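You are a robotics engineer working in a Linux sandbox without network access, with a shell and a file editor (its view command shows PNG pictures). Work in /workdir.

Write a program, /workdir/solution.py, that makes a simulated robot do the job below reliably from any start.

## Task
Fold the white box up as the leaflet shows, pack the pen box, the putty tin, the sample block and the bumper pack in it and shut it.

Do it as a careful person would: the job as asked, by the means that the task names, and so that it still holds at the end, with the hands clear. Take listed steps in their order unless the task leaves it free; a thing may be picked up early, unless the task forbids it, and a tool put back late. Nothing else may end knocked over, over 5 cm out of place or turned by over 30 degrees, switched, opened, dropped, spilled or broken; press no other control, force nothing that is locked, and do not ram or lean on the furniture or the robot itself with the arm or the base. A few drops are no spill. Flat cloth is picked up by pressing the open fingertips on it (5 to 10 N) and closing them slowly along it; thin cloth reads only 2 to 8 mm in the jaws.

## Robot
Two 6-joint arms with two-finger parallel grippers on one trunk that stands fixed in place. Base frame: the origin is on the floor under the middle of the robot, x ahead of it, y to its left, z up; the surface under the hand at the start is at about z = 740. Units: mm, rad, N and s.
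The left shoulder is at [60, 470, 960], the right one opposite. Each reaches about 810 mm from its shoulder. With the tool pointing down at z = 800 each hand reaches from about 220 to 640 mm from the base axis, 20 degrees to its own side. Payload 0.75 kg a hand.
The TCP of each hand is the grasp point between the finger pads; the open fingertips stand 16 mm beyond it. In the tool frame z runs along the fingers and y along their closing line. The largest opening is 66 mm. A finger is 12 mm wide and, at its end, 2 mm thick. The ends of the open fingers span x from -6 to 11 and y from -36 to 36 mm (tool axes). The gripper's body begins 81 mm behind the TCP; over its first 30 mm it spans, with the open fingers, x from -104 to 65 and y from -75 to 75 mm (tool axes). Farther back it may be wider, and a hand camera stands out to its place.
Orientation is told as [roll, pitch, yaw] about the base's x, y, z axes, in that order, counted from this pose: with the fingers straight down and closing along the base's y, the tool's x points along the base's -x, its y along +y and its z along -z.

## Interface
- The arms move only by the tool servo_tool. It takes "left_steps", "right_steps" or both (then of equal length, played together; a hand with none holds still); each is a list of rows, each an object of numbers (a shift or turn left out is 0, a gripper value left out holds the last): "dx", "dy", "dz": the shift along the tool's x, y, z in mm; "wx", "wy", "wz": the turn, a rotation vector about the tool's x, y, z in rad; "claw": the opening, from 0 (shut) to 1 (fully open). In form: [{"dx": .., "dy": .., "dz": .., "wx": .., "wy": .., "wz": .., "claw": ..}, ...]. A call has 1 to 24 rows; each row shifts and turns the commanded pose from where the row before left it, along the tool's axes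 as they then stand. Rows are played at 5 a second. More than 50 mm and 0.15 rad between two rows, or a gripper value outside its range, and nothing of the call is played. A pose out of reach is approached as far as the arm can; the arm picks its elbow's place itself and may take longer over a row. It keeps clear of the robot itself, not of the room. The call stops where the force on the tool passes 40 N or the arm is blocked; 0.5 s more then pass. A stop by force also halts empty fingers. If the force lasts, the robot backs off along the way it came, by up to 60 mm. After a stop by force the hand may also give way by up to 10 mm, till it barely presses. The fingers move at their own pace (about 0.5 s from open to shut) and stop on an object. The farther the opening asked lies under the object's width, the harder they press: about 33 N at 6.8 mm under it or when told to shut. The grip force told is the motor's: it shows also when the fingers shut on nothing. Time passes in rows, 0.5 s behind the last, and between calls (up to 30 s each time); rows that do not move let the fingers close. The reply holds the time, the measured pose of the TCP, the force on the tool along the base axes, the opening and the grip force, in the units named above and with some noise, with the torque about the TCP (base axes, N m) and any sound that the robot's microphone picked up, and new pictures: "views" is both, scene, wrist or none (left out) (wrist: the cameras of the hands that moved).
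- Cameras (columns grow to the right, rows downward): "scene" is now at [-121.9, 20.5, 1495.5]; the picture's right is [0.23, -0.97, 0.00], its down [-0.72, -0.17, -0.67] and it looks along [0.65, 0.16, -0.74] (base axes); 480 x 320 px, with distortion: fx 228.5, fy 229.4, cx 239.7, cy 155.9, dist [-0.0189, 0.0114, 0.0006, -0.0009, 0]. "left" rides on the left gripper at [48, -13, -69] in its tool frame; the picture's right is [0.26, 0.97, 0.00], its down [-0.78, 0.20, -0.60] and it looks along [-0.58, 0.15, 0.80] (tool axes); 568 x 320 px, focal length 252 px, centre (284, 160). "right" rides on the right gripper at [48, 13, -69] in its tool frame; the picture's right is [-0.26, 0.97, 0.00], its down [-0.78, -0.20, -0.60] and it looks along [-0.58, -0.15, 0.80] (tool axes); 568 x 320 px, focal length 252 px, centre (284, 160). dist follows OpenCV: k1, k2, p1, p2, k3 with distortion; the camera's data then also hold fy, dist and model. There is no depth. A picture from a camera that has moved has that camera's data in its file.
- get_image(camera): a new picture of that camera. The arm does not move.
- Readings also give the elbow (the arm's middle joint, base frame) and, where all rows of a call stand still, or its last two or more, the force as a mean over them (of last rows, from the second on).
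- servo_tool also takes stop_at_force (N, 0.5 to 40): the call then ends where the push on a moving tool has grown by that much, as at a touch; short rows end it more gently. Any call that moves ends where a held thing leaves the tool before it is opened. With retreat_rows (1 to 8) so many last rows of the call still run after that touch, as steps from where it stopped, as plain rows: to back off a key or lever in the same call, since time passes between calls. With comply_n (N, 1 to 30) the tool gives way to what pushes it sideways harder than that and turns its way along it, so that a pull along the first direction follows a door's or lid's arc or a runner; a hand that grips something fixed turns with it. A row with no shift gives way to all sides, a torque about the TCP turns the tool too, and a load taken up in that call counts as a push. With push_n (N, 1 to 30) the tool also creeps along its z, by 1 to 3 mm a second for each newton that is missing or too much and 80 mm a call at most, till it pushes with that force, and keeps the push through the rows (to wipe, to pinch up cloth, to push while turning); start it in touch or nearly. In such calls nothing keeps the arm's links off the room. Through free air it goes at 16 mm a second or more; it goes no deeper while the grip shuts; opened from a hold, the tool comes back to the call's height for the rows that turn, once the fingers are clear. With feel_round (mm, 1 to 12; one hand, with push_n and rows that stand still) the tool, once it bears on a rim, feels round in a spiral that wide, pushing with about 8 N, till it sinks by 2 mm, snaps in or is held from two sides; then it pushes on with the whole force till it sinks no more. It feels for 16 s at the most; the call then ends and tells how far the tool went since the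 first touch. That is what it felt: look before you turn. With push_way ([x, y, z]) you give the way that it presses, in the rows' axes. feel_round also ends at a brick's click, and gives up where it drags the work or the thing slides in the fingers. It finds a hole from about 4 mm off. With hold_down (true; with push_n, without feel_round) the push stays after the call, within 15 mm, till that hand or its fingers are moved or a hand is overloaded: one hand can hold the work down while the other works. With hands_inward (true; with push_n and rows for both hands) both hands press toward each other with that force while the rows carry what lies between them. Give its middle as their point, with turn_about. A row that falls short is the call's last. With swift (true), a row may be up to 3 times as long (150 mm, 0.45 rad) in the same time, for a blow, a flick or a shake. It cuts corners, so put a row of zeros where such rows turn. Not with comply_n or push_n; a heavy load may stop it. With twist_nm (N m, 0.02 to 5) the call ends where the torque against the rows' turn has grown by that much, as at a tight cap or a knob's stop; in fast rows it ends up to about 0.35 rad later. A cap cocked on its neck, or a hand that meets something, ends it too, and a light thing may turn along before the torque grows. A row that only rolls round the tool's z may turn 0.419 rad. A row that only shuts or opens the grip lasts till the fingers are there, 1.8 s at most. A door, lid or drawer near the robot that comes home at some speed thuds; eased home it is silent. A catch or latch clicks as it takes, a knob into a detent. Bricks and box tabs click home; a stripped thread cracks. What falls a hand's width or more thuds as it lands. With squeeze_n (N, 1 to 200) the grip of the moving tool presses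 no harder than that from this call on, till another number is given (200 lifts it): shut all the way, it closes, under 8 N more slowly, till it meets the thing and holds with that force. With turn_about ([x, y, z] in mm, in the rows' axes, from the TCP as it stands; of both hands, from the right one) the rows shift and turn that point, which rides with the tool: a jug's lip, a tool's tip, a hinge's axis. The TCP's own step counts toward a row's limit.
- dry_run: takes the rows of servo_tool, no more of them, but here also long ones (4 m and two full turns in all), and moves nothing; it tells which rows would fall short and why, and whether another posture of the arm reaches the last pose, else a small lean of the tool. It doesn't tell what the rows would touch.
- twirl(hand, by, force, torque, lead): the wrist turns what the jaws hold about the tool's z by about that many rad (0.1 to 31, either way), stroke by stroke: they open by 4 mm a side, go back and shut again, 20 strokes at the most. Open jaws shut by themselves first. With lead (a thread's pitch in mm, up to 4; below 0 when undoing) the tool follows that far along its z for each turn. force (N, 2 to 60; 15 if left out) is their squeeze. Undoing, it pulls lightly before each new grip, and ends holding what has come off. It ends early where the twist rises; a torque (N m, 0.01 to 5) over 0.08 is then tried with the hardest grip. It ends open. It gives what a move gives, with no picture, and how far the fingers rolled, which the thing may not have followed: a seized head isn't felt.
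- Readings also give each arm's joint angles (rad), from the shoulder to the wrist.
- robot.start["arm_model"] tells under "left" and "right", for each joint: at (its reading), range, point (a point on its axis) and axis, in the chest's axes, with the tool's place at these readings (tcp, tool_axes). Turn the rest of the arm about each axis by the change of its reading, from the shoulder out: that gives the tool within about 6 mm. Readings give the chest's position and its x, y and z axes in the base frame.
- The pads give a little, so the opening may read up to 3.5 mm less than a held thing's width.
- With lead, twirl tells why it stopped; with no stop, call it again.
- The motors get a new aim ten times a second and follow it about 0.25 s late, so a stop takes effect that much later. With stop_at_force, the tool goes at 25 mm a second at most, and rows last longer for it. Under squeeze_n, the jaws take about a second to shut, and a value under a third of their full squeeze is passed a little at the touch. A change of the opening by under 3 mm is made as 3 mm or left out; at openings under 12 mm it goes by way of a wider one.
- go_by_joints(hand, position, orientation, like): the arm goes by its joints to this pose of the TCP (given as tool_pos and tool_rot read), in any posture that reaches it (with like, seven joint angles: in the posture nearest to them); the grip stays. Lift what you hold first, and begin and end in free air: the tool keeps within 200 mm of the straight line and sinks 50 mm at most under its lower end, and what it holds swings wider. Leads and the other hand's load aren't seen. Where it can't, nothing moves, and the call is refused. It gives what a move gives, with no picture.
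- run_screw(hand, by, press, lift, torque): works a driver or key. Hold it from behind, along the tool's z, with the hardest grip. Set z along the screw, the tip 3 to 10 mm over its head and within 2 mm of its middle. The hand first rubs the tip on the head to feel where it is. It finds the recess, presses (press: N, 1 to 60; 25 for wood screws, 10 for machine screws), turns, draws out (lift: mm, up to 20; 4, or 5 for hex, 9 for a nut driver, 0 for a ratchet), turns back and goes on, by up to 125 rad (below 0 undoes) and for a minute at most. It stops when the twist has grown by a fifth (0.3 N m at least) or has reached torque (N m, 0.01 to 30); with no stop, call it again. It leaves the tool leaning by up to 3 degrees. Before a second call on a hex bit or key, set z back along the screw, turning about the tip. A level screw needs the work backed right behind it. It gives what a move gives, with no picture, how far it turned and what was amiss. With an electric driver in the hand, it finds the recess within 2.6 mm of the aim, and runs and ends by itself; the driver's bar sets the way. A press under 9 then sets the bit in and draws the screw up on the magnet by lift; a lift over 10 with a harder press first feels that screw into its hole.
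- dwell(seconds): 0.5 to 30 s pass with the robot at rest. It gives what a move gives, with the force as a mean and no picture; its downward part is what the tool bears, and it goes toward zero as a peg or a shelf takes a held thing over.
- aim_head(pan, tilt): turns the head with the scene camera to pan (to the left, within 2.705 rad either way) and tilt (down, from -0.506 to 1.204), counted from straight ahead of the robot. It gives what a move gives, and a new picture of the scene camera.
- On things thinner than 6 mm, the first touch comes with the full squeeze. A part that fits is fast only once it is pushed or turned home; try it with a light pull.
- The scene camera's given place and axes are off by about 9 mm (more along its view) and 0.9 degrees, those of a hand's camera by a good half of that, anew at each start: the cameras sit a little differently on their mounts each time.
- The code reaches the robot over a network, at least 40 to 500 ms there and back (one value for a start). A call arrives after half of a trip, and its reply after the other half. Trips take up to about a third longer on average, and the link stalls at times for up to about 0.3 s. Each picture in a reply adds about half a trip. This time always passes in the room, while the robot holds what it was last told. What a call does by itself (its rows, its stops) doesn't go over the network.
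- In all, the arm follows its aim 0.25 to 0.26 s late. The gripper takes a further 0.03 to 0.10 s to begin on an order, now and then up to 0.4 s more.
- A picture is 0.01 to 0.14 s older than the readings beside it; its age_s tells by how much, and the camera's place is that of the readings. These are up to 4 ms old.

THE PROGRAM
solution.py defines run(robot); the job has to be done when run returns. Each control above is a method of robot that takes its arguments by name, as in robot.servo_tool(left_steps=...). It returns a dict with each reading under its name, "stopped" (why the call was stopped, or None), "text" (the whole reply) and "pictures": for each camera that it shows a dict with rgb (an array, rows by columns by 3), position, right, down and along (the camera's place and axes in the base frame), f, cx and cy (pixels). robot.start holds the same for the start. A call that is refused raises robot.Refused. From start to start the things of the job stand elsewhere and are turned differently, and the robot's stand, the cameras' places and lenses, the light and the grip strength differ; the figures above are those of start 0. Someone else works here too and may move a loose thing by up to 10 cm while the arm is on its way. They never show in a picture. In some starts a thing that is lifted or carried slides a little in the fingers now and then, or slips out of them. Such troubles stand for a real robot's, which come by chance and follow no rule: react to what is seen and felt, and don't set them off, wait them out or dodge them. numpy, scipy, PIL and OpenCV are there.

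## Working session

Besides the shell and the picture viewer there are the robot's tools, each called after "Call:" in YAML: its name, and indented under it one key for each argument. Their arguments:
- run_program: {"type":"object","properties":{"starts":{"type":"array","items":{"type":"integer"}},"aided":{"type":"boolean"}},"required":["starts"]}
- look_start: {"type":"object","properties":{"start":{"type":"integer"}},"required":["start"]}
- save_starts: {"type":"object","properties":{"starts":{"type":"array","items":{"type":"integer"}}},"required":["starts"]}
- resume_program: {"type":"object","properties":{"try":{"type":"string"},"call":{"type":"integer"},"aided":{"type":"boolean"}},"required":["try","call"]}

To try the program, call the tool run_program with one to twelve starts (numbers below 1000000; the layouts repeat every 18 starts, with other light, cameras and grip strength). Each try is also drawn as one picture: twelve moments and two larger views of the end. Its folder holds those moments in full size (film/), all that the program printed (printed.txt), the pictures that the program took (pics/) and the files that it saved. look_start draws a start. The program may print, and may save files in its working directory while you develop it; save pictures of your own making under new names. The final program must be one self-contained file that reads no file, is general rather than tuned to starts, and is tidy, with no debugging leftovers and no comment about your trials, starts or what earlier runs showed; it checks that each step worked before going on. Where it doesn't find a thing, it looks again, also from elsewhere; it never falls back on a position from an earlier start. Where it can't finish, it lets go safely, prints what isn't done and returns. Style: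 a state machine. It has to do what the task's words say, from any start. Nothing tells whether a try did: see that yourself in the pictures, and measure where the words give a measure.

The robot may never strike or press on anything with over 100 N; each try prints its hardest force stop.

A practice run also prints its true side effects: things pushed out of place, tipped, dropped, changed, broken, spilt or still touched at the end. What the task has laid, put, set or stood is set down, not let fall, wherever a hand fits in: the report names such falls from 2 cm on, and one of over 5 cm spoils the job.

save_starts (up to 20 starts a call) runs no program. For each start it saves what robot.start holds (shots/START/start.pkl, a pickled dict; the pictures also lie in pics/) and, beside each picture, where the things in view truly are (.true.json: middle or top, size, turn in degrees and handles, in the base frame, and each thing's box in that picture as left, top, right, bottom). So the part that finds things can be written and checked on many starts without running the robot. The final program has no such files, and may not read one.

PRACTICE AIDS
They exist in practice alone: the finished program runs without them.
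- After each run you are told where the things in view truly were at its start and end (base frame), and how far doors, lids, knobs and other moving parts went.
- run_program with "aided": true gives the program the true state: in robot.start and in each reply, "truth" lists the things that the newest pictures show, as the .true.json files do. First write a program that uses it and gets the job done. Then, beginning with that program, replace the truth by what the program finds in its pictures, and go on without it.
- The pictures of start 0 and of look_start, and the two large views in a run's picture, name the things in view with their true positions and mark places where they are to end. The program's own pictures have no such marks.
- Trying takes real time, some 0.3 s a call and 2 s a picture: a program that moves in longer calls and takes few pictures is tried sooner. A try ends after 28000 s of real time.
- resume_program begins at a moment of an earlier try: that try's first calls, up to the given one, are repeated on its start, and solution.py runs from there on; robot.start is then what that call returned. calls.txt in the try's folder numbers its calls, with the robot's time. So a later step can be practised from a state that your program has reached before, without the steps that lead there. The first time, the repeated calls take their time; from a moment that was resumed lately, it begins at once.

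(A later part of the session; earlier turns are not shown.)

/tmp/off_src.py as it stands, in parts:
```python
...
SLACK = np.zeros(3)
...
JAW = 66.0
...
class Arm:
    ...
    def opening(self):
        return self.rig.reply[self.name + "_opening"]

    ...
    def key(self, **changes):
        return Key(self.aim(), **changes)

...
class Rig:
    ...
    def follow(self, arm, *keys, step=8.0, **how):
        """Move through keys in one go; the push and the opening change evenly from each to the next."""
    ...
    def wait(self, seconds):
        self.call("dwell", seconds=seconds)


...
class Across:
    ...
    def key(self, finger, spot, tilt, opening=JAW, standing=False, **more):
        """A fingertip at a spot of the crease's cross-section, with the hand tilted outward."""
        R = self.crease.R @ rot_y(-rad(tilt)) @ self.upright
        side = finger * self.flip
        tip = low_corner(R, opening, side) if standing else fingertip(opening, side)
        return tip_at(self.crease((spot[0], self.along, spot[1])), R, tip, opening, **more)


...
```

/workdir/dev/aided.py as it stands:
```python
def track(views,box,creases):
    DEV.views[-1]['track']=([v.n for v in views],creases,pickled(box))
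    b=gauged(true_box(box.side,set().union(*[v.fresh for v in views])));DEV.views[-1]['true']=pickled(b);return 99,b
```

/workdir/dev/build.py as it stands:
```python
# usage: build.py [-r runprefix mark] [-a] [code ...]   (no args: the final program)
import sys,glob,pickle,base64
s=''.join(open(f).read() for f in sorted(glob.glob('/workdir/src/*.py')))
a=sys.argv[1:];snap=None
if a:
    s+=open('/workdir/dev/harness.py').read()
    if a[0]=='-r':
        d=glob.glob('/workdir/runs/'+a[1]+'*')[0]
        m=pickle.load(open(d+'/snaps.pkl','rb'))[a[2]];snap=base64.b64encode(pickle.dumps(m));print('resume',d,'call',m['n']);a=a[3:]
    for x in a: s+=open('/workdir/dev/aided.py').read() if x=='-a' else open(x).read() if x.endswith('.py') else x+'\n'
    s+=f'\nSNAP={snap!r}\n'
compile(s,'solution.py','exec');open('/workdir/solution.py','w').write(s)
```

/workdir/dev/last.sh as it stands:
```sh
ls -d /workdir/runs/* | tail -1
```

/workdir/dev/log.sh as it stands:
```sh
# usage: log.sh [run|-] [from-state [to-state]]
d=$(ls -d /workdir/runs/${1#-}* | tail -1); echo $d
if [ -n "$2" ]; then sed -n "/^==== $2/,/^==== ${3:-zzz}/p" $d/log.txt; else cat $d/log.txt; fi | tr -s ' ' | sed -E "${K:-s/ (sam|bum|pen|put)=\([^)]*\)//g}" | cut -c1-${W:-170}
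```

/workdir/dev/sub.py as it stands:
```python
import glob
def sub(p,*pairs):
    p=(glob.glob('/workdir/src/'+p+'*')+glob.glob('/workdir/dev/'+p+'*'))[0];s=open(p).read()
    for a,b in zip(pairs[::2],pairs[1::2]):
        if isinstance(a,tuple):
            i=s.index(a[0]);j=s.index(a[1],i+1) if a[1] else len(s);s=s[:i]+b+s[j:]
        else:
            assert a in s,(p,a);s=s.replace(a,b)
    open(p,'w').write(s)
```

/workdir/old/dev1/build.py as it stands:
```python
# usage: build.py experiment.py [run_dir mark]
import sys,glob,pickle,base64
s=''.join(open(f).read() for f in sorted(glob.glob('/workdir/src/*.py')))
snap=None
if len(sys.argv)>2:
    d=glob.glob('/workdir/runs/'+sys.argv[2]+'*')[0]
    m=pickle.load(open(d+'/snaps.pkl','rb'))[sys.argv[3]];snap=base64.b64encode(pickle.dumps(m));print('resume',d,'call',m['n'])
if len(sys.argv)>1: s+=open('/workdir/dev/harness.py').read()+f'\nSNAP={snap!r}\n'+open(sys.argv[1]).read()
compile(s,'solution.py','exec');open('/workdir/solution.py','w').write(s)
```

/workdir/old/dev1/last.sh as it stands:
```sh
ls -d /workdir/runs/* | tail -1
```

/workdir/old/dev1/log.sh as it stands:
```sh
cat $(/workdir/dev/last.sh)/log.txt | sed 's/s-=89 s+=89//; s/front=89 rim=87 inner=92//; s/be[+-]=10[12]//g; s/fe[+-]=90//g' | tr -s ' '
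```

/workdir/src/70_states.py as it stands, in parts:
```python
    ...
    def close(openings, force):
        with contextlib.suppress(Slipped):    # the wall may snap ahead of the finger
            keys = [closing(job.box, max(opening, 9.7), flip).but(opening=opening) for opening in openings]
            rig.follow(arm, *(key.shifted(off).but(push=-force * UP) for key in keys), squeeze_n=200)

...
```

View /tmp/v_in.png

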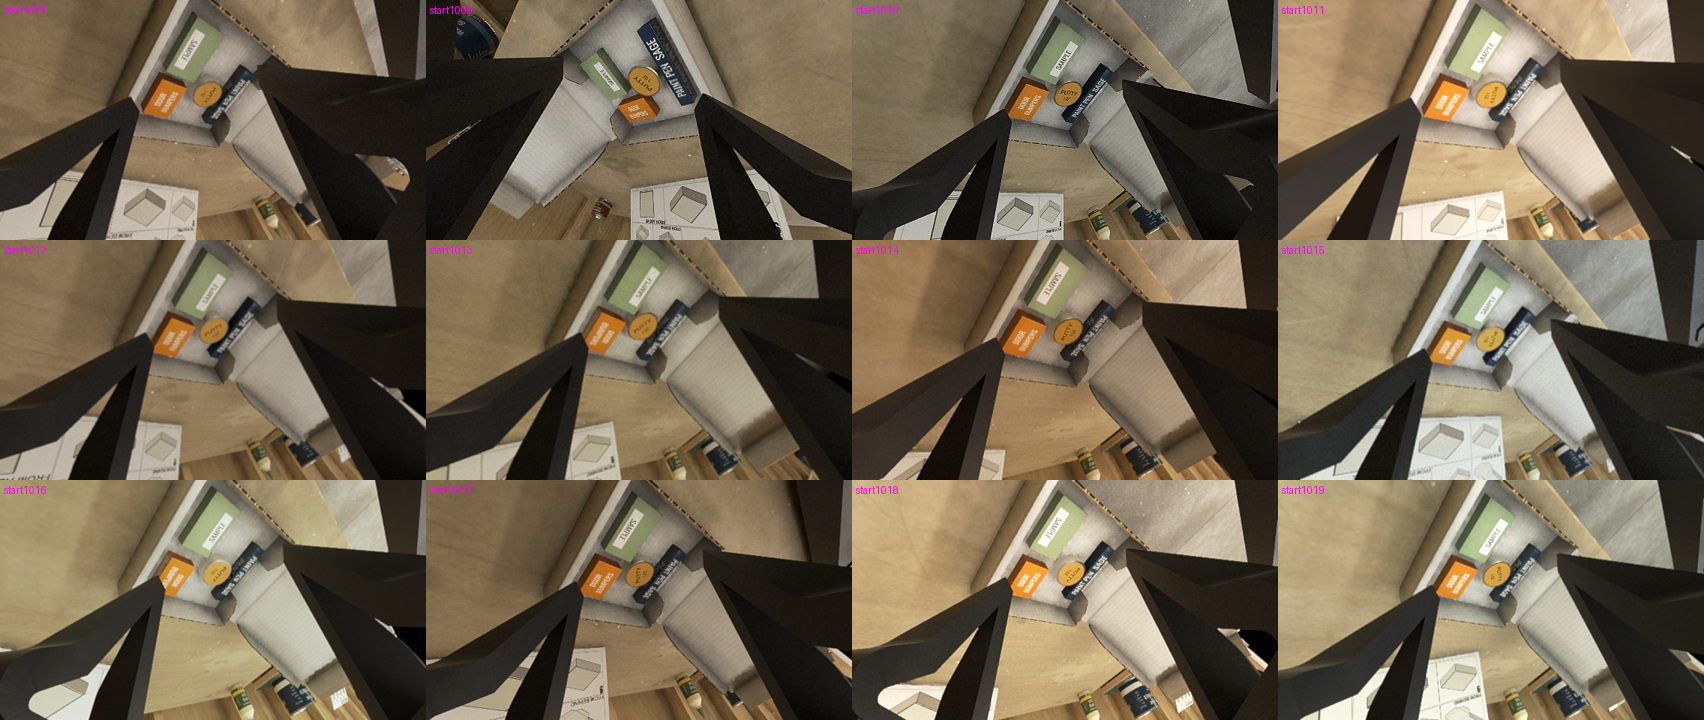

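View /tmp/v_shut.png

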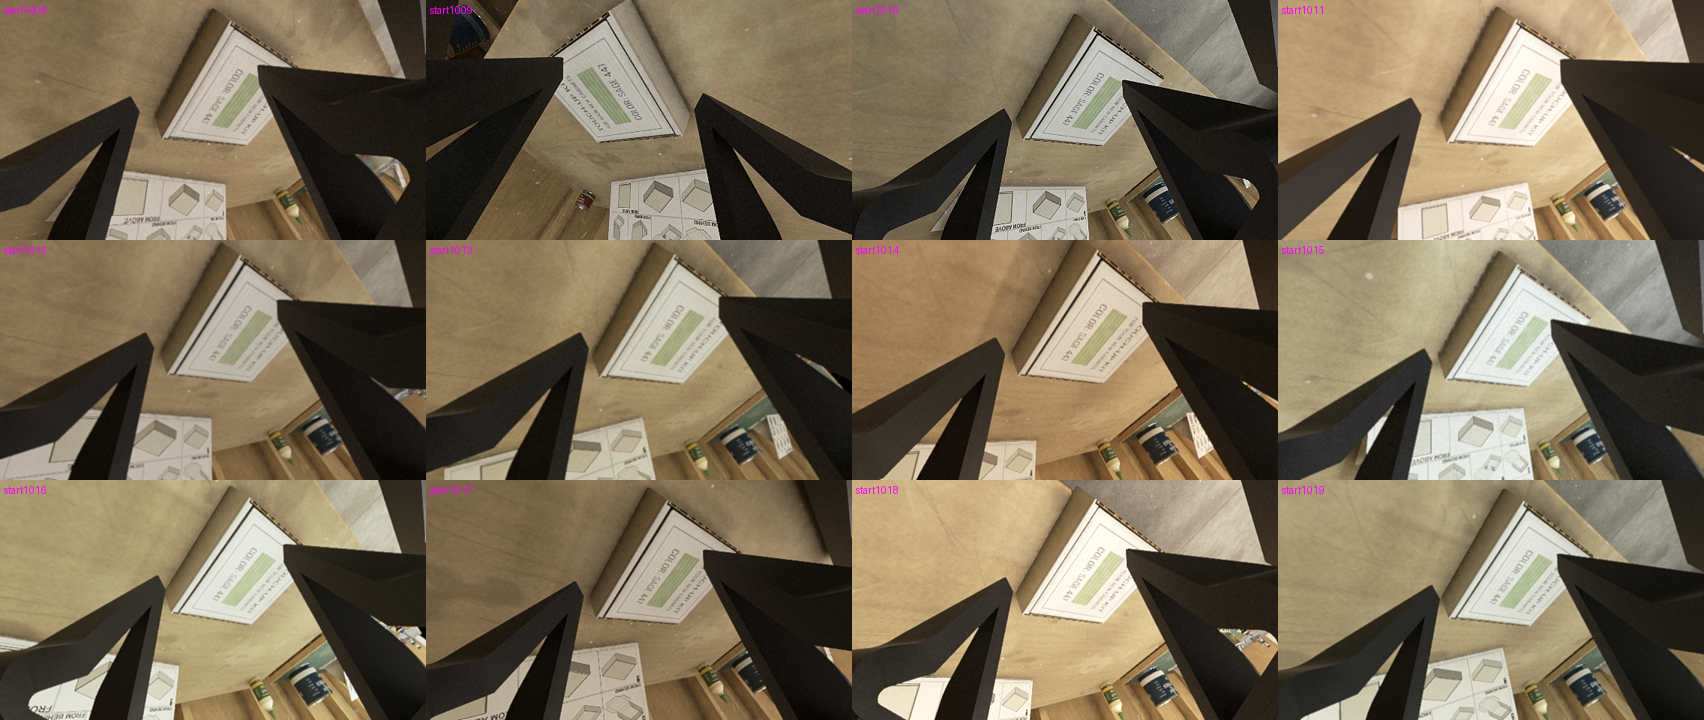

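```bash
cd /workdir; cp solution.py old/solution_114.py; for s in 1012 1014; do echo "# $s"; awk '$1>195 && $1<420 && $4!="servo_tool"{printf "%s:%s(%d) ", $1, substr($4,1,5), $2}' runs/114_start$s/calls.txt; echo; ls runs/114_start$s/pics | grep png | awk -F_ '$1>230 && $1<440' | tr '\n' ' '; echo; done; cat dev/harness.py | head -90 | cut -c1-220
```

```text
# 1012
200:get_i(444) 201:get_i(444) 202:get_i(444) 209:get_i(461) 210:get_i(461) 211:get_i(462) 229:get_i(489) 230:get_i(489) 231:get_i(489) 241:dwell(508) 251:dwell(525) 269:dwell(552) 279:go_by(572) 281:go_by(578) 282:get_i(578) 285:get_i(590) 286:get_i(590) 287:get_i(590) 296:get_i(619) 297:get_i(619) 298:get_i(619) 304:get_i(635) 305:get_i(635) 306:get_i(635) 322:get_i(661) 323:get_i(661) 324:get_i(661) 334:dwell(680) 344:dwell(697) 362:dwell(725) 372:go_by(744) 374:go_by(750) 375:get_i(750) 378:get_i(761) 379:get_i(762) 380:get_i(762) 391:dwell(798) 395:get_i(806) 396:get_i(806) 397:get_i(806) 402:dwell(818) 408:go_by(834) 417:get_i(846) 418:get_i(846) 419:get_i(846) 
234_scene.png 235_left.png 236_right.png 243_scene.png 244_left.png 245_right.png 264_scene.png 265_left.png 266_right.png 320_scene.png 323_scene.png 324_left.png 325_right.png 334_scene.png 335_left.png 336_right.png 342_scene.png 343_left.png 344_right.png 360_scene.png 361_left.png 362_right.png 415_scene.png 418_scene.png 419_left.png 420_right.png 436_scene.png 437_left.png 438_right.png 
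# 1014
196:get_i(464) 197:get_i(464) 208:dwell(493) 213:get_i(501) 214:get_i(502) 215:get_i(502) 223:get_i(521) 224:get_i(521) 225:get_i(522) 244:get_i(551) 245:get_i(552) 246:get_i(552) 256:dwell(572) 266:dwell(590) 284:dwell(620) 294:go_by(641) 296:go_by(646) 297:get_i(647) 300:get_i(659) 301:get_i(659) 302:get_i(659) 313:dwell(697) 317:get_i(705) 318:get_i(705) 319:get_i(706) 324:dwell(721) 335:get_i(746) 336:get_i(746) 337:get_i(747) 345:get_i(768) 346:get_i(768) 347:get_i(769) 351:dwell(782) 356:dwell(798) 359:get_i(803) 360:get_i(803) 361:get_i(804) 363:get_i(807) 364:get_i(808) 365:get_i(808) 372:get_i(824) 373:get_i(825) 374:get_i(825) 387:dwell(858) 391:get_i(868) 392:get_i(868) 393:get_i(868) 399:dwell(887) 404:get_i(896) 405:get_i(897) 406:get_i(897) 412:dwell(915) 417:get_i(923) 418:get_i(924) 419:get_i(924) 
247_scene.png 248_left.png 249_right.png 257_scene.png 258_left.png 259_right.png 279_scene.png 280_left.png 281_right.png 335_scene.png 338_scene.png 339_left.png 340_right.png 356_scene.png 357_left.png 358_right.png 375_scene.png 376_left.png 377_right.png 385_scene.png 386_left.png 387_right.png 399_scene.png 400_left.png 401_right.png 403_scene.png 404_left.png 405_right.png 412_scene.png 413_left.png 414_right.png 431_scene.png 432_left.png 433_right.png 


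# ---- development harness
import pickle, base64, time, traceback
np.set_printoptions(precision=1,suppress=True,linewidth=200,legacy='1.25')
LOG=open('log.txt','w')
def note(*a): print(*a,file=LOG,flush=True)
def TRUE():
    l,r=('near','far')[::DEV.job.box.side if DEV.job and DEV.job.box else 1]
    d={'front wall':'front','wall top':'rim','inner wall':'inner','back wall':'back','lid':'lid','lid flap':'flap'}
    return {**{f'{a} {k}':f'{b} {v}' for k,v in (('side','side'),('front ear','front ear'),('back ear','back ear'),('lid wing','wing')) for a,b in(('left',l),('right',r))},**d}
SHORT=lambda n:n.replace('near ','n').replace('far ','f').replace('front ear','fe').replace('back ear','be').replace('side','s').replace('wing','w')
class DEV: n=0; truth={}; fresh=set(); job=None; snaps={}; views=[]; said={}; gauge=None; stop=None; tries=1; eyes=False; state=''
def true_angles(fresh=False): return {v:DEV.truth['white box '+k]['now'] for k,v in TRUE().items() if 'white box '+k in (DEV.fresh if fresh else DEV.truth)}
def tsum(full=False):
    now={SHORT(k):round(v) for k,v in true_angles().items()};b=DEV.truth.get('white box')
    if b: now['B']='(%.0f,%.0f,y%.0f,t%.0f)'%(*b['centre'][:2],b['yaw'],b['tilt'])
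    for n in SIZES:
        t=DEV.truth.get(n)
        if t and not full: now[n[:3]]='(%.0f,%.0f,%.0f,y%.0f,t%.0f)'%(*t['centre'],t['yaw'],t['tilt'])
    s=' '.join(f'{k}={v}' for k,v in now.items() if (v not in(0,1,-1) if full else v!=DEV.said.get(k,0)))
    DEV.said.update(now);return s
def pickled(v):
    if isinstance(v,Arm): return ('@arm',v.name)
    if isinstance(v,dict): return {pickled(k):pickled(x) for k,x in v.items()}
    if isinstance(v,list): return [pickled(x) for x in v]
    if isinstance(v,np.ndarray): return v.copy()
    if type(v).__name__ in('Pose','Box','Thing'): return ('@obj',type(v).__name__,pickled(v.__dict__))
    return v
def unpickled(v,job=None):
    if isinstance(v,tuple) and len(v) and isinstance(v[0],str) and v[0]=='@arm': return job.rig.arms[v[1]]
    if isinstance(v,tuple) and len(v) and isinstance(v[0],str) and v[0]=='@obj':
        c=globals()[v[1]];o=c.__new__(c);o.__dict__.update(unpickled(v[2],job));getattr(o,'angles',{}).setdefault('base',0);return o
    if isinstance(v,dict): return {unpickled(k,job):unpickled(x,job) for k,x in v.items()}
    if isinstance(v,list): return [unpickled(x,job) for x in v]
    return v
def mark(name):
    job=DEV.job
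    job.rig.call('dwell',seconds=0.5)
    while name in DEV.snaps: name+='+'
    DEV.snaps[name]={'n':DEV.n,'clicks':job.rig.clicks,'job':pickled({k:v for k,v in job.__dict__.items() if k!='rig'}),'arms':{h:pickled({k:v for k,v in a.__dict__.items() if k!='rig'}) for h,a in job.rig.arms.items()},
    pickle.dump(DEV.snaps,open('snaps.pkl','wb'));note('====',name,'call',DEV.n,'t',round(job.rig.reply['time']),tsum(True))
def absorb(r):
    if 'truth' in r: DEV.fresh={t['name'] for t in r['truth']};DEV.truth.update({t['name']:t for t in r['truth']})
_call=Rig.call
def _logged(self,control,**kw):
    r=_call(self,control,**kw);DEV.n+=1;absorb(r)
    extra=[l for l in r['text'].split('\n') if 'heard' in l];s=''
    for h,a in self.arms.items():
        if h+'_steps' in kw:
            m,w=a.pose(),a.aim();B=DEV.job.box.pose() if DEV.job.box else Pose();I=lambda v:','.join('%.0f'%x for x in v)
            s+=f"{h[0].upper()}{len(kw[h+'_steps'])} {I(B.back(m(fingertip())))} e{I((m(fingertip())-w(fingertip()))@B.R)} P{I(a.push@B.R)} F{I(a.force()@B.R)} o{a.opening():.0f} g{r[h+'_grasp_force']:.0f}".replace('-0',
        elif a.push.any() and norm(a.force()-DEV.said.get(h,0))>3: DEV.said[h]=a.force();extra.append('[%s F%.0f,%.0f,%.0f]'%(h[0],*a.force()))
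    t=tsum()
    if s or t or extra: note('',DEV.n,s or control,'STOP '+r['stopped'][:85] if r['stopped'] else '',*extra,t)
    return r
Rig.call=_logged
_view=Job.view
def _seen(self,arm=None):
    v=_view(self,arm);v.n=DEV.n;v.fresh=set(DEV.fresh)
    DEV.views.append({'n':DEV.n,'state':DEV.state,'arm':arm and arm.name,'png':cv2.imencode('.jpg',v.rgb[...,::-1],[1,97,cv2.IMWRITE_JPEG_SAMPLING_FACTOR,cv2.IMWRITE_JPEG_SAMPLING_FACTOR_444])[1],'cam':{'f':v.focal[0],'f
    return v
Job.view=_seen
_best=Job.best
def _noted(self,arm,stroke,*c):
    o=_best(self,arm,stroke,*c);note('  best',arm.name[0],getattr(stroke,'func',stroke).__qualname__.replace('.<locals>',''),[x for x in o if np.isscalar(x)],round(self.obstacles(arm).ease(stroke(*o)),2));return o
Job.best=_noted
def true_box(side,fresh):
    A=[];Bp=[];Z=Box((0,0,0),side,true_angles())
    for k,v in TRUE().items():
        if 'white box '+k in fresh and PANELS[v][0]=='base': A.append(Z.crease(v).p[:2]);Bp.append(DEV.truth['white box '+k]['pivot'][:2])
    for k in ('lid','lid flap'):
        if {'white box '+k,'white box lid','white box back wall'}<=fresh: A.append(Z.crease(TRUE()[k]).p[:2]);Bp.append(DEV.truth['white box '+k]['pivot'][:2])
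    b=DEV.truth['white box'];c=np.array(b['centre'][:2]);place=vec(*c,wrap(rad(b['yaw'])+(side<0)*np.pi))
    if len(A)>=3:
        A=np.array(A);Bp=np.array(Bp);a,b=A-A.mean(0),Bp-Bp.mean(0)
        yaw=np.arctan2((a[:,0]*b[:,1]-a[:,1]*b[:,0]).sum(),(a*b).sum());place=vec(*(Bp.mean(0)-rot_z(yaw)[:2,:2]@A.mean(0)),yaw)
    return Box(place,side,true_angles())
def gauged(box):
    P=DEV.gauge@box.pose();return box.moved((*P.p[:2],np.arctan2(P.R[1,0],P.R[0,0])))
def true_thing(name):
    t=DEV.truth[name];return Thing(name,(DEV.gauge or Pose())@Pose(t['centre'],rot_z(rad(t['yaw']))))
_calibrate=calibrate
def calibrate(views,arms,box):
    r=_calibrate(views,arms,box);box=r[1]
    if DEV.truth: DEV.gauge=box.pose()@true_box(box.side,DEV.fresh).pose().inverse()
    note('  calibrated',box.place[:2],DEV.gauge and DEV.gauge(box.pose().p)-box.pose().p);return r
_track=track
def track(views,box,creases):
    s,b=_track(views,box,creases);DEV.views[-1]['track']=([v.n for v in views],creases,pickled(box));DEV.views[-1]['fit']=pickled(b);t=''
```

```bash
cd /workdir; python3 - <<'E'
from PIL import Image
fs=['1012/pics/325_right','1012/pics/324_left','1012/pics/420_right','1012/pics/419_left','1014/pics/340_right','1014/pics/339_left']
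S=Image.new('RGB',(568*2,320*3))
for i,f in enumerate(fs): S.paste(Image.open(f'runs/114_start{f}.png'),(i%2*568,i//2*320))
S.save('/tmp/m.png')
E
for d in runs/11[23]*; do echo -n "${d#runs/11?_start}: "; sed -n '/^==== roll_front/,/^==== lock_front/p' $d/log.txt | grep -E 'P0,0,-10' | head -4| tail -2 | tr -s ' ' | sed -E 's/ P0,0,-10 F[^ ]*//; s/ B=.*//; s/ (n|f)(s|fe)=[0-9]+//g; s/^ [0-9]+ [RL][0-9]+//' | tr '\n' '|'; echo; done
```

```text
43:  -34,-93,4 e-3,1,2 o10 g22 front=90 rim=69 inner=109| -34,-94,3 e-3,1,1 o9 g25 rim=77 inner=104|
52:  -28,-92,3 e-1,3,1 o8 g24 rim=72| -28,-92,3 e-1,3,1 o8 g24 |
53:  -30,-91,3 e-1,3,1 o9 g15 rim=72| -30,-92,3 e-2,3,1 o8 g29 rim=73|
54:  -26,-93,3 e0,1,1 o8 g22 rim=81| -27,-93,3 e0,1,1 o8 g22 |
55:  -31,-95,2 e-3,-1,0 o9 g15 front=90 rim=72 inner=109| -32,-96,2 e-4,-1,0 o9 g15 inner=108|
56:  -29,-94,3 e-1,1,1 o8 g17 rim=71 inner=109| -29,-94,3 e-1,0,1 o8 g16 rim=72 inner=108|
57:  -32,-91,4 e-2,3,2 o8 g24 front=90 rim=71 inner=109| -32,-91,4 e-2,3,2 o8 g24 |
58:  -32,-92,3 e-3,2,1 o18 g15 rim=78 inner=91| -32,-94,3 e-3,1,1 o15 g19 rim=73 inner=99|
59:  -29,-92,3 e-1,2,1 o8 g22 front=90 rim=72 inner=109 back=-1| -30,-93,3 e-1,2,1 o8 g22 |
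60:  -32,-92,3 e-3,2,1 o17 g13 rim=75 inner=96| -32,-92,3 e-3,2,1 o16 g13 rim=74 inner=97|
61:  -30,-93,4 e0,2,2 o9 g14 front=90 inner=108| -30,-93,3 e0,2,1 o9 g14 rim=73 inner=107|
62:  -30,-92,3 e-2,3,1 o9 g21 rim=80 inner=101| -30,-92,3 e-2,3,1 o9 g21 |
63:  -30,-92,3 e-1,3,1 o8 g21 heard: click, click| -30,-92,3 e-2,2,1 o8 g21 |
64:  -30,-93,5 e-2,1,3 o9 g14 front=90 inner=108| -30,-94,4 e-2,1,2 o9 g14 |
65:  -31,-92,3 e-2,3,1 o9 g19 rim=72 inner=108| -31,-92,3 e-2,3,1 o9 g20 rim=73 inner=107|
66:  -30,-94,3 e-2,0,1 o9 g15 front=90 rim=75 inner=105| -30,-94,3 e-2,1,1 o9 g15 |
67:  -32,-91,4 e-3,3,2 o9 g22 front=90 rim=71 inner=109| -32,-91,5 e-3,4,3 o9 g23 |
68:  -33,-92,3 e-3,3,1 o8 g25 front=90 inner=109| -32,-92,4 e-2,3,2 o8 g25 |
69:  -29,-92,5 e-1,2,3 o8 g11 front=90 rim=72 inner=108| -30,-93,5 e-1,2,3 o8 g33 |
70:  -30,-92,3 e-2,2,1 o12 g20 front=90 rim=70 inner=107| -31,-94,3 e-3,1,1 o8 g17 rim=74 inner=106|
71:  -31,-93,4 e-2,1,2 o8 g21 rim=72 inner=108| -31,-94,4 e-1,1,2 o8 g21 |
72:  -28,-93,3 e-1,1,1 o8 g19 front=90 inner=110| -28,-93,3 e-1,1,1 o8 g20|
73:  -32,-94,3 e-2,1,1 o9 g16 front=90 rim=71 inner=109| -32,-93,4 e-2,1,2 o9 g16 |
91:  -32,-93,3 e-2,2,1 o9 g15 front=90 rim=72 inner=108| -33,-94,2 e-3,1,0 o8 g15 rim=73|
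```

View /tmp/m.png

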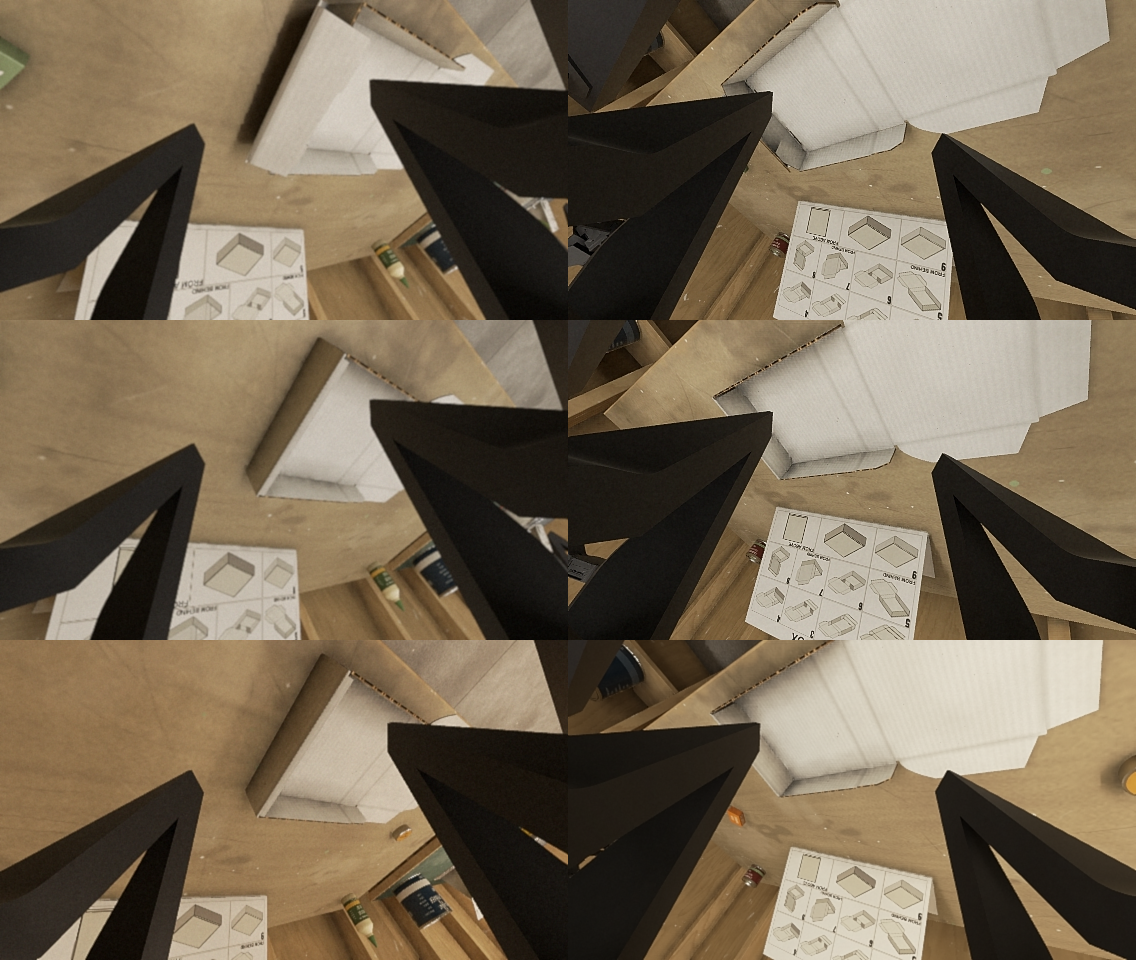

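```bash
cd /workdir; for r in 112_start58 112_start60; do echo "# $r"; sed -n '/^==== roll_front/,/^==== lock_front/p' runs/$r/log.txt | sed '/^==== lock_front/q' | tail -12 | tr -s ' ' | sed -E 's/ (sam|bum|pen|put)=\([^)]*\)//g' | cut -c1-140; done; echo '# 58 lock'; W=130 bash dev/log.sh 112_start58 lock_front fold_back_ears | grep -E 'rim=|heard|!!!!' | head -24
```

```text
# 112_start58
 268 L1 62,-74,24 e2,1,2 P3,-4,-5 F-5,7,6 o0 g17 inner=48
 269 R5 -29,-77,4 e0,4,0 P0,0,-18 F1,4,19 o44 g9 [l F-4,6,6] inner=49
 270 R4 -29,-84,3 e0,6,1 P0,0,-18 F4,6,18 o27 g19 [l F-2,2,1] rim=96 inner=62
 271 L7 58,-49,65 e-2,1,-2 F3,-3,-3 o0 g16 [r F2,6,18] front=89 inner=64
 272 R1 -31,-88,4 e-2,4,2 P0,0,-10 F3,5,5 o25 g17 rim=95 inner=65 B=(417,-9,y1,t0)
 273 R1 -31,-90,4 e-2,3,2 P0,0,-10 F1,2,6 o23 g20 ns=89 fs=89 rim=88 inner=76 B=(417,-10,y1,t0)
 274 R1 -32,-92,3 e-3,2,1 P0,0,-10 F2,3,6 o18 g15 ns=88 fs=88 rim=78 inner=91
 275 R1 -32,-94,3 e-3,1,1 P0,0,-10 F0,2,7 o15 g19 rim=73 inner=99
 276 dwell [r F-1,1,7] front=90 rim=70 inner=105
 277 R4 -27,-92,7 e2,2,5 F-1,0,-1 o33 g0 front=89 B=(417,-8,y1,t0)
 278 R7 -29,-94,62 e0,1,0 F0,0,-2 o33 g0 
==== lock_front call 279 t 582 ns=88 fs=88 nfe=90 ffe=90 front=89 rim=70 inner=105 B=(417,-8,y1,t0)
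# 112_start60
 277 L1 63,-74,25 e3,1,3 P3,-4,-5 F-4,6,7 o0 g15 inner=47
 278 R5 -29,-75,4 e0,5,1 P0,0,-18 F4,6,18 o43 g6 [l F-5,6,6] inner=49 B=(414,-3,y1,t0)
 279 R4 -30,-82,3 e-1,8,1 P0,0,-18 F5,8,17 o26 g20 [l F-2,1,1] front=89 rim=96 inner=63
 280 L7 59,-50,68 e-1,0,0 F3,-3,-3 o0 g15 [r F3,7,18] rim=94 inner=66
 281 R1 -32,-88,3 e-3,4,1 P0,0,-10 F3,6,4 o25 g16 ns=89 rim=91 inner=70 B=(412,-8,y1,t0)
 282 R1 -32,-90,3 e-3,3,1 P0,0,-10 F0,3,6 o19 g18 ns=88 fs=88 rim=79 inner=89
 283 R1 -32,-92,3 e-3,2,1 P0,0,-10 F2,5,6 o17 g13 rim=75 inner=96
 284 R1 -32,-92,3 e-3,2,1 P0,0,-10 F2,4,5 o16 g13 rim=74 inner=97
 285 dwell [r F-2,0,8] front=90 rim=77 inner=103
 286 R4 -28,-93,6 e1,2,4 F-1,-1,-1 o33 g0 ns=89 fs=89 rim=80 inner=99
 287 R6 -30,-94,62 e-1,1,0 F-1,0,-2 o33 g0 heard: click, click 
==== lock_front call 288 t 560 ns=89 fs=89 nfe=90 ffe=90 front=90 rim=80 inner=99 B=(412,-8,y1,t0)
# 58 lock
==== lock_front call 279 t 582 ns=88 fs=88 nfe=90 ffe=90 front=89 rim=70 inner=105 B=(417,-8,y1,t0)
 298 R4 1,-90,52 e1,-1,0 P0,0,-24 F2,2,29 o0 g16 rim=71 inner=107
 299 R7 0,-89,92 e0,0,0 F0,0,-3 o0 g16 rim=70
 302 R4 -41,-90,52 e-1,-1,0 P0,0,-24 F-1,0,29 o0 g17 rim=71
 303 R7 -42,-87,92 e-2,2,0 F0,1,-2 o0 g16 rim=70 B=(418,-10,y1,t0)
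 306 R4 41,-92,52 e1,-3,0 P0,0,-24 F0,-1,24 o0 g16 rim=71 inner=106
 309 R7 42,-90,92 e2,-1,0 F0,1,-2 o0 g17 rim=70
!!!! lock_front 313 Trouble("the tabs haven't clicked home") ['lock_front:1895', 'require:35'] ns=88 fs=88 nfe=90 ffe=90 front=90 
 334 R1 -26,-93,4 e-1,1,1 P0,0,-10 F1,3,4 o9 g12 rim=71 inner=109
 335 R1 -26,-93,4 e-1,1,1 P0,0,-10 F2,5,4 o8 g21 rim=72 inner=108
 337 R4 -24,-94,6 e1,0,2 F0,0,-2 o33 g0 ns=89 fs=89 rim=79 inner=100 B=(418,-9,y1,t0)
 338 R6 -24,-94,64 e1,0,1 F-1,0,-2 o33 g0 rim=80 inner=99
==== lock_front+ call 339 t 719 ns=89 fs=89 nfe=90 ffe=90 front=90 rim=80 inner=99 B=(418,-9,y1,t0)
 347 R4 1,-95,20 e1,-2,-1 F1,1,3 o9 g13 heard: click, click inner=100 B=(418,-11,y1,t0)
 357 R4 1,-90,51 e1,-1,-1 P0,0,-24 F2,3,21 o0 g17 rim=87 inner=92
 358 R1 1,-89,50 e1,0,-2 P0,0,-30 F4,6,31 o0 g16 rim=91 inner=88
 359 R1 0,-90,50 e0,-1,-2 P0,0,-26 F2,2,23 o0 g16 rim=92
==== fold_back_ears call 366 t 770 ns=89 fs=89 nfe=90 ffe=90 front=89 rim=92 inner=87 B=(418,-12,y1,t0)
```

```bash
cd /workdir; python3 dev/build.py "DEV.tries=1" "DEV.stop='fold_back_ears'"; tail -4 solution.py
```

```text
DEV.tries=1
DEV.stop='fold_back_ears'

SNAP=None
```

Call:
run_program:
  starts: [1012,1014]
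  aided: true

```text
start 1012: the program ran to its end; ended at 560 s after 286 calls; force stops 0; side effects: kit box front is still touched; kit box inner is still touched; kit box is still touched; kit box right side is still touched; picture: runs/115_start1012/film.png
truly, at the start (base frame, mm): white box middle [449.0, -6.0, 741.0], turned 16.0 degrees; pen box middle [472.0, 529.0, 750.0], turned -97.0 degrees; white box inside top [448.0, -4.0, 743.0], turned 16.0 degrees; putty tin middle [318.0, 403.0, 750.0], turned 50.0 degrees; sample block middle [463.0, -379.0, 749.0], turned 149.0 degrees; bumper pack middle [350.0, -279.0, 750.0], turned 130.0 degrees; white box lid middle [382.0, 221.0, 741.0], turned to 0.0 degrees (shut 90.0, open 0.0); white box left lid wing middle [279.0, 195.0, 741.0], turned to 0.0 degrees (shut 90.0, open 0.0); white box left side middle [337.0, -39.0, 741.0], turned to 0.0 degrees (shut 90.0, open 0.0); white box lid flap middle [350.0, 328.0, 741.0], turned to 0.0 degrees (shut 90.0, open 0.0); white box left front ear middle [372.0, -156.0, 741.0], turned to -0.0 degrees (shut 90.0, open 0.0); white box right lid wing middle [483.0, 255.0, 741.0], turned to 0.0 degrees (shut 90.0, open 0.0); white box back wall middle [414.0, 110.0, 741.0], turned to -0.0 degrees (shut 90.0, open 0.0); white box left back ear middle [303.0, 77.0, 741.0], turned to 0.0 degrees (shut 90.0, open 0.0); white box right back ear middle [526.0, 142.0, 741.0], turned to 0.0 degrees (shut 90.0, open 0.0); white box front wall middle [483.0, -122.0, 741.0], turned to -0.0 degrees (shut 90.0, open 0.0)
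truly, at the end (base frame, mm): white box middle [412.0, -23.0, 797.0], turned 3.0 degrees; pen box middle [472.0, 529.0, 750.0], turned -97.0 degrees; white box inside top [412.0, -21.0, 798.0], turned 3.0 degrees; putty tin middle [383.0, 488.0, 750.0], turned 164.0 degrees; sample block middle [463.0, -379.0, 749.0], turned 149.0 degrees; bumper pack middle [385.0, -450.0, 750.0], turned 180.0 degrees; white box inner wall middle [419.0, -101.0, 829.0], turned to 82.3 degrees (shut 90.0, open 0.0); white box right side middle [506.0, -18.0, 814.0], turned to 87.5 degrees (shut 90.0, open 0.0); white box left front ear middle [356.0, -120.0, 826.0], turned to 89.3 degrees (shut 90.0, open 0.0); white box wall top middle [421.0, -120.0, 846.0], turned to 61.1 degrees (shut 90.0, open 0.0); white box left side middle [322.0, -28.0, 828.0], turned to 87.5 degrees (shut 90.0, open 0.0); white box right back ear middle [500.0, 102.0, 816.0], turned to 0.1 degrees (shut 90.0, open 0.0); white box back wall middle [406.0, 98.0, 798.0], turned to -1.8 degrees (shut 90.0, open 0.0); white box left back ear middle [316.0, 92.0, 830.0], turned to -0.3 degrees (shut 90.0, open 0.0); white box right lid wing middle [505.0, 223.0, 785.0], turned to 1.3 degrees (shut 90.0, open 0.0); white box lid middle [399.0, 214.0, 793.0], turned to -2.1 degrees (shut 90.0, open 0.0)
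truly, parts that move: white box lid turns from 90 (shut) to 0 (open) degrees: 0 at the start, -2.1 to 0 on the way, -2.1 at the end; white box left lid wing turns from 90 (shut) to 0 (open) degrees: 0 at the start, 0 to 0.2 on the way, 0.2 at the end; white box left side turns from 90 (shut) to 0 (open) degrees: 0 at the start, 0 to 120.3 on the way, 87.5 at the end; white box lid flap turns from 90 (shut) to 0 (open) degrees: 0 at the start, 0 to 0 on the way, -0 at the end; white box left front ear turns from 90 (shut) to 0 (open) degrees: -0 at the start, -0.3 to 129.9 on the way, 89.3 at the end; white box right lid wing turns from 90 (shut) to 0 (open) degrees: 0 at the start, 0 to 1.4 on the way, 1.3 at the end; white box back wall turns from 90 (shut) to 0 (open) degrees: -0 at the start, -1.8 to 13.7 on the way, -1.8 at the end; white box left back ear turns from 90 (shut) to 0 (open) degrees: 0 at the start, -0.3 to 0 on the way, -0.3 at the end

start 1014: the program ran to its end; ended at 683 s after 322 calls; force stops 0; side effects: none; picture: runs/115_start1014/film.png
truly, at the start (base frame, mm): white box middle [422.0, -147.0, 741.0], turned -15.0 degrees; pen box middle [421.0, 336.0, 750.0], turned -68.0 degrees; white box inside top [422.0, -146.0, 743.0], turned -15.0 degrees; putty tin middle [565.0, 374.0, 750.0], turned -80.0 degrees; sample block middle [498.0, -498.0, 749.0], turned -15.0 degrees; bumper pack middle [593.0, -427.0, 750.0], turned 138.0 degrees; white box left lid wing middle [380.0, 112.0, 741.0], turned to 0.0 degrees (shut 90.0, open 0.0); white box left back ear middle [340.0, -1.0, 741.0], turned to 0.0 degrees (shut 90.0, open 0.0); white box left front ear middle [279.0, -236.0, 741.0], turned to -0.0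 degrees (shut 90.0, open 0.0); white box lid middle [482.0, 82.0, 741.0], turned to 0.0 degrees (shut 90.0, open 0.0); white box front wall middle [391.0, -265.0, 741.0], turned to -0.0 degrees (shut 90.0, open 0.0); white box wall top middle [384.0, -292.0, 741.0], turned to -0.0 degrees (shut 90.0, open 0.0); white box inner wall middle [377.0, -318.0, 741.0], turned to 0.0 degrees (shut 90.0, open 0.0); white box back wall middle [452.0, -30.0, 741.0], turned to -0.0 degrees (shut 90.0, open 0.0); white box left side middle [309.0, -118.0, 741.0], turned to 0.0 degrees (shut 90.0, open 0.0); white box lid flap middle [510.0, 190.0, 741.0], turned to 0.0 degrees (shut 90.0, open 0.0)
truly, at the end (base frame, mm): white box middle [414.0, -6.0, 742.0], turned 1.0 degrees; pen box middle [425.0, 468.0, 750.0], turned 0.0 degrees; white box inside top [414.0, -5.0, 743.0], turned 1.0 degrees; putty tin middle [565.0, 407.0, 750.0], turned -81.0 degrees; sample block middle [498.0, -498.0, 749.0], turned -15.0 degrees; bumper pack middle [593.0, -427.0, 750.0], turned 138.0 degrees; white box wall top middle [415.0, -100.0, 792.0], turned to 70.2 degrees (shut 90.0, open 0.0); white box inner wall middle [415.0, -96.0, 769.0], turned to 107.5 degrees (shut 90.0, open 0.0); white box front wall middle [415.0, -103.0, 766.0], turned to 89.7 degrees (shut 90.0, open 0.0); white box right side middle [506.0, -5.0, 766.0], turned to 88.3 degrees (shut 90.0, open 0.0); white box left back ear middle [320.0, 113.0, 766.0], turned to -0.3 degrees (shut 90.0, open 0.0); white box back wall middle [412.0, 115.0, 742.0], turned to -0.1 degrees (shut 90.0, open 0.0); white box left side middle [321.0, -8.0, 766.0], turned to 88.3 degrees (shut 90.0, open 0.0); white box right back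 ear middle [504.0, 116.0, 766.0], turned to 0.0 degrees (shut 90.0, open 0.0); white box lid middle [411.0, 231.0, 742.0], turned to 0.1 degrees (shut 90.0, open 0.0); white box left lid wing middle [304.0, 233.0, 742.0], turned to 0.4 degrees (shut 90.0, open 0.0)
truly, parts that move: white box left lid wing turns from 90 (shut) to 0 (open) degrees: 0 at the start, 0 to 0.4 on the way, 0.4 at the end; white box left back ear turns from 90 (shut) to 0 (open) degrees: 0 at the start, -0.3 to 0 on the way, -0.3 at the end; white box left front ear turns from 90 (shut) to 0 (open) degrees: -0 at the start, -0.2 to 118.7 on the way, 89.7 at the end; white box lid turns from 90 (shut) to 0 (open) degrees: 0 at the start, 0 to 2.5 on the way, 0.1 at the end; white box front wall turns from 90 (shut) to 0 (open) degrees: -0 at the start, -0 to 90.5 on the way, 89.7 at the end; white box wall top turns from 90 (shut) to 0 (open) degrees: -0 at the start, -0 to 106.6 on the way, 70.2 at the end; white box inner wall turns from 90 (shut) to 0 (open) degrees: 0 at the start, 0 to 108.5 on the way, 107.5 at the end; white box back wall turns from 90 (shut) to 0 (open) degrees: -0 at the start, -0.5 to 13.8 on the way, -0.1 at the end
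```

```bash
cd /workdir; for r in 115_start1012 115_start1014; do echo "# $r"; grep '^==== roll_front' runs/$r/log.txt;  sed -n '/^==== roll_front/,/^==== lock_front/p' runs/$r/log.txt | tail -14 | tr -s ' ' | sed -E 's/ (sam|bum|pen|put)=\([^)]*\)//g' | cut -c1-150; done; echo '# lock'; W=130 bash dev/log.sh 115_start1014 lock_front | sed -n '8,18p;$p'
```

```text
# 115_start1012
==== roll_front call 213 t 451 ns=67 fs=68 nfe=75 ffe=68 front=18 rim=61 B=(423,-13,y1,t0)
 272 L1 62,-72,25 e2,0,1 P2,-1,-4 F-4,5,7 o0 g14 inner=44
 273 L1 62,-75,24 e2,0,1 P1,0,-4 F-4,5,9 o0 g14 [r F1,3,28] inner=51
 274 R5 -29,-76,3 e-1,4,0 P0,0,-18 F3,6,18 o44 g7 [l F-5,4,6] front=89 rim=97 inner=53 B=(421,-7,y1,t0)
 275 R4 -29,-84,2 e-1,6,0 P0,0,-18 F3,6,17 o26 g18 [l F-2,5,5] rim=96 inner=63 B=(421,-6,y1,t0)
 276 L6 59,-51,69 e-1,-1,1 F4,-4,-3 o0 g15 [r F3,8,15] inner=64
 277 R1 -31,-89,3 e-3,3,1 P0,0,-10 F2,6,5 o25 g17 rim=95 inner=65 B=(419,-11,y1,t0)
 278 R1 -31,-90,2 e-3,3,0 P0,0,-10 F2,6,3 o25 g16 rim=93 inner=67
 279 R1 -32,-91,2 e-4,3,0 P0,0,-10 F2,5,4 o23 g17 ns=89 fs=89 rim=88 inner=74 B=(418,-12,y1,t0)
 280 R1 -31,-93,2 e-3,2,0 P0,0,-10 F0,4,6 o21 g16 rim=83 inner=83
 281 dwell [r F-0,2,6] ns=88 fs=88 rim=76 inner=94
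 282 R4 -27,-94,5 e1,1,3 F0,0,0 o35 g16 nfe=89 ffe=89 front=87 rim=62 inner=81 back=-2 B=(414,-19,y4,t3)
 283 R7 -28,-97,58 e0,-2,-4 F-1,0,-4 o35 g12 rim=61 inner=82 B=(412,-23,y3,t5)
!!!! roll_front 283 Trouble('the inner wall is not rolled over the ears') ['roll_front:1864', 'close_front:1849', 'require:35'] ns=88 fs=88 nfe=89 ffe
 286 get_image lid=-2
# 115_start1014
==== roll_front call 218 t 499 ns=66 fs=73 nfe=68 ffe=70 front=17 rim=62 B=(417,-10,y0,t0)
 276 L1 64,-66,31 e4,2,3 P-1,2,-2 F-3,4,7 o0 g16 rim=98 inner=27
 277 L1 64,-69,26 e4,3,2 P-1,1,-3 F-3,5,7 o0 g16 inner=39
 278 L1 65,-72,24 e5,3,2 P0,-2,-5 F-2,5,7 o0 g17 inner=48
 279 R5 -31,-74,3 e-3,6,0 P0,0,-18 F2,6,19 o44 g9 [l F-2,5,6] inner=50 B=(414,-4,y1,t0)
 280 R4 -32,-82,3 e-3,8,1 P0,0,-18 F2,4,21 o27 g19 front=89 rim=96 inner=62 B=(414,-3,y1,t0)
 281 L6 61,-50,66 e1,0,-1 F4,-3,-3 o0 g16 [r F0,5,20] inner=64
 282 R1 -33,-87,3 e-4,4,1 P0,0,-10 F2,4,5 o24 g17 ns=89 fs=89 rim=89 inner=73 B=(412,-7,y1,t0)
 283 R1 -33,-90,3 e-5,4,1 P0,0,-10 F0,5,6 o21 g19 rim=82 inner=84 B=(412,-8,y1,t0)
 284 R1 -33,-92,2 e-4,2,0 P0,0,-10 F-1,1,6 o16 g16 ns=88 fs=88 rim=74 inner=98
 285 R1 -33,-92,2 e-4,2,0 P0,0,-10 F0,2,6 o15 g14 rim=73 inner=99
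 286 dwell [r F-2,1,8] front=90 rim=70 inner=105 B=(412,-7,y1,t0)
 287 R4 -30,-92,5 e-1,2,3 F-1,-1,-3 o33 g0 inner=108 B=(413,-5,y1,t0)
 288 R6 -29,-94,63 e0,0,1 F0,1,-2 o33 g0 
==== lock_front call 289 t 618 ns=88 fs=88 nfe=90 ffe=90 front=90 rim=70 inner=108 B=(413,-5,y1,t0)
# lock
 296 R11 -1,-94,65 e-1,-1,-1 F-3,-3,0 o36 g0 
 297 R6 0,-94,20 e0,-1,-1 F1,1,1 o36 g0 
 298 R4 0,-94,19 e0,-1,-2 F1,2,4 o9 g13 B=(413,-7,y1,t0)
 300 R2 0,-95,19 e0,-2,0 P0,0,-16 F1,1,18 o10 g13 
 301 R4 -8,-103,2 e-8,-10,-17 P0,0,-16 F-1,0,8 o30 g1 
 302 R7 -1,-94,67 e-1,-1,-2 F-1,0,-2 o30 g0 
 best r lock_front.pressing [0, 10, 1] 1.0
 303 R22 -6,-95,69 e-1,0,0 F-2,-1,0 o0 g17 
 304 R22 -1,-88,69 e-1,1,-2 F-2,-2,0 o0 g17 
 305 R2 0,-90,57 e0,-1,1 F0,1,1 o0 g16 
 306 R4 0,-92,52 e0,-3,0 P0,0,-24 F1,1,28 o0 g17 B=(413,-6,y1,t0)
!!!! lock_front 319 Trouble("the tabs haven't clicked home") ['lock_front:1898', 'require:35'] ns=88 fs=88 nfe=90 ffe=90 front=90 
```

```bash
cd /workdir/dev; python3 - <<'E'
from sub import sub
sub('70_','''    for opening in (16, 12.5, 6, 0):
        close([opening], 10)
    rig.wait(2)
    rolled = 6.5 < arm.opening() < 13
    rig.follow(arm, arm.key(opening=max(33, arm.opening() + 10), push=SLACK), arm.key(), arm.key())
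''','''    for opening in (16, 12.5, 6):
        close([opening], 10)
    for force in (10, 10, 10, 10, 6, 6, 2, 2):    # with a weak grip the finger only creeps over the base
        close([0], force)
        home = arm.opening() < 9.7
        rig.wait(2)
        if home:
            break
    rolled = 6.5 < arm.opening() < 13
    rig.follow(arm, arm.key(opening=33 if rolled else JAW, push=SLACK), arm.key(), arm.key())
''')
E
cd ..; grep -B12 '^!!!!' runs/112_start59/log.txt | tr -s ' ' | cut -c1-130; python3 dev/build.py -r 115_start1012 roll_front "DEV.tries=3" "DEV.stop='fold_back_ears'"
```

```text
 478 R17 -38,-40,87 e0,-2,-1 F-1,-1,0 o44 g8 sam=(378,-50,833,y-179,t1)
 479 get_image sam=(377,-50,833,y-179,t1)
 480 get_image sam=(377,-51,832,y-179,t1)
 look s57 e-0.7,-0.3,0.3 inner:97/88
 look s44 e-2.5,0.0,0.5 inner:96/88
 482 R10 -35,-41,20 e3,-3,0 F1,2,1 o44 g8 sam=(380,-50,766,y-179,t0)
 483 R3 -41,-35,9 e0,0,-1 F-2,-4,1 o44 g8 sam=(374,-45,755,y-179,t0)
 484 R1 -42,-36,6 e-1,-1,-3 P0,0,-7 F2,1,7 o44 g8 sam=(374,-45,752,y-179,t0)
 485 R4 -44,-39,2 e-3,-3,-7 P0,0,-7 F2,1,5 o54 g0 B=(415,-8,y2,t0) sam=(373,-46,752,y-179,t0)
 486 R8 -42,-34,84 e-2,1,-1 F0,0,-3 o54 g0 
 487 R5 -96,-36,120 e0,1,-1 F0,0,-2 o66 g0 
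 see sam [-2.4 1.3]
!!!! pack 488 Trouble("the sample block doesn't lie in the box") ['pack:2240', 'require:35'] ns=89 fs=89 nfe=90 ffe=90 nbe=101 fbe
resume /workdir/runs/115_start1012 call 213
```

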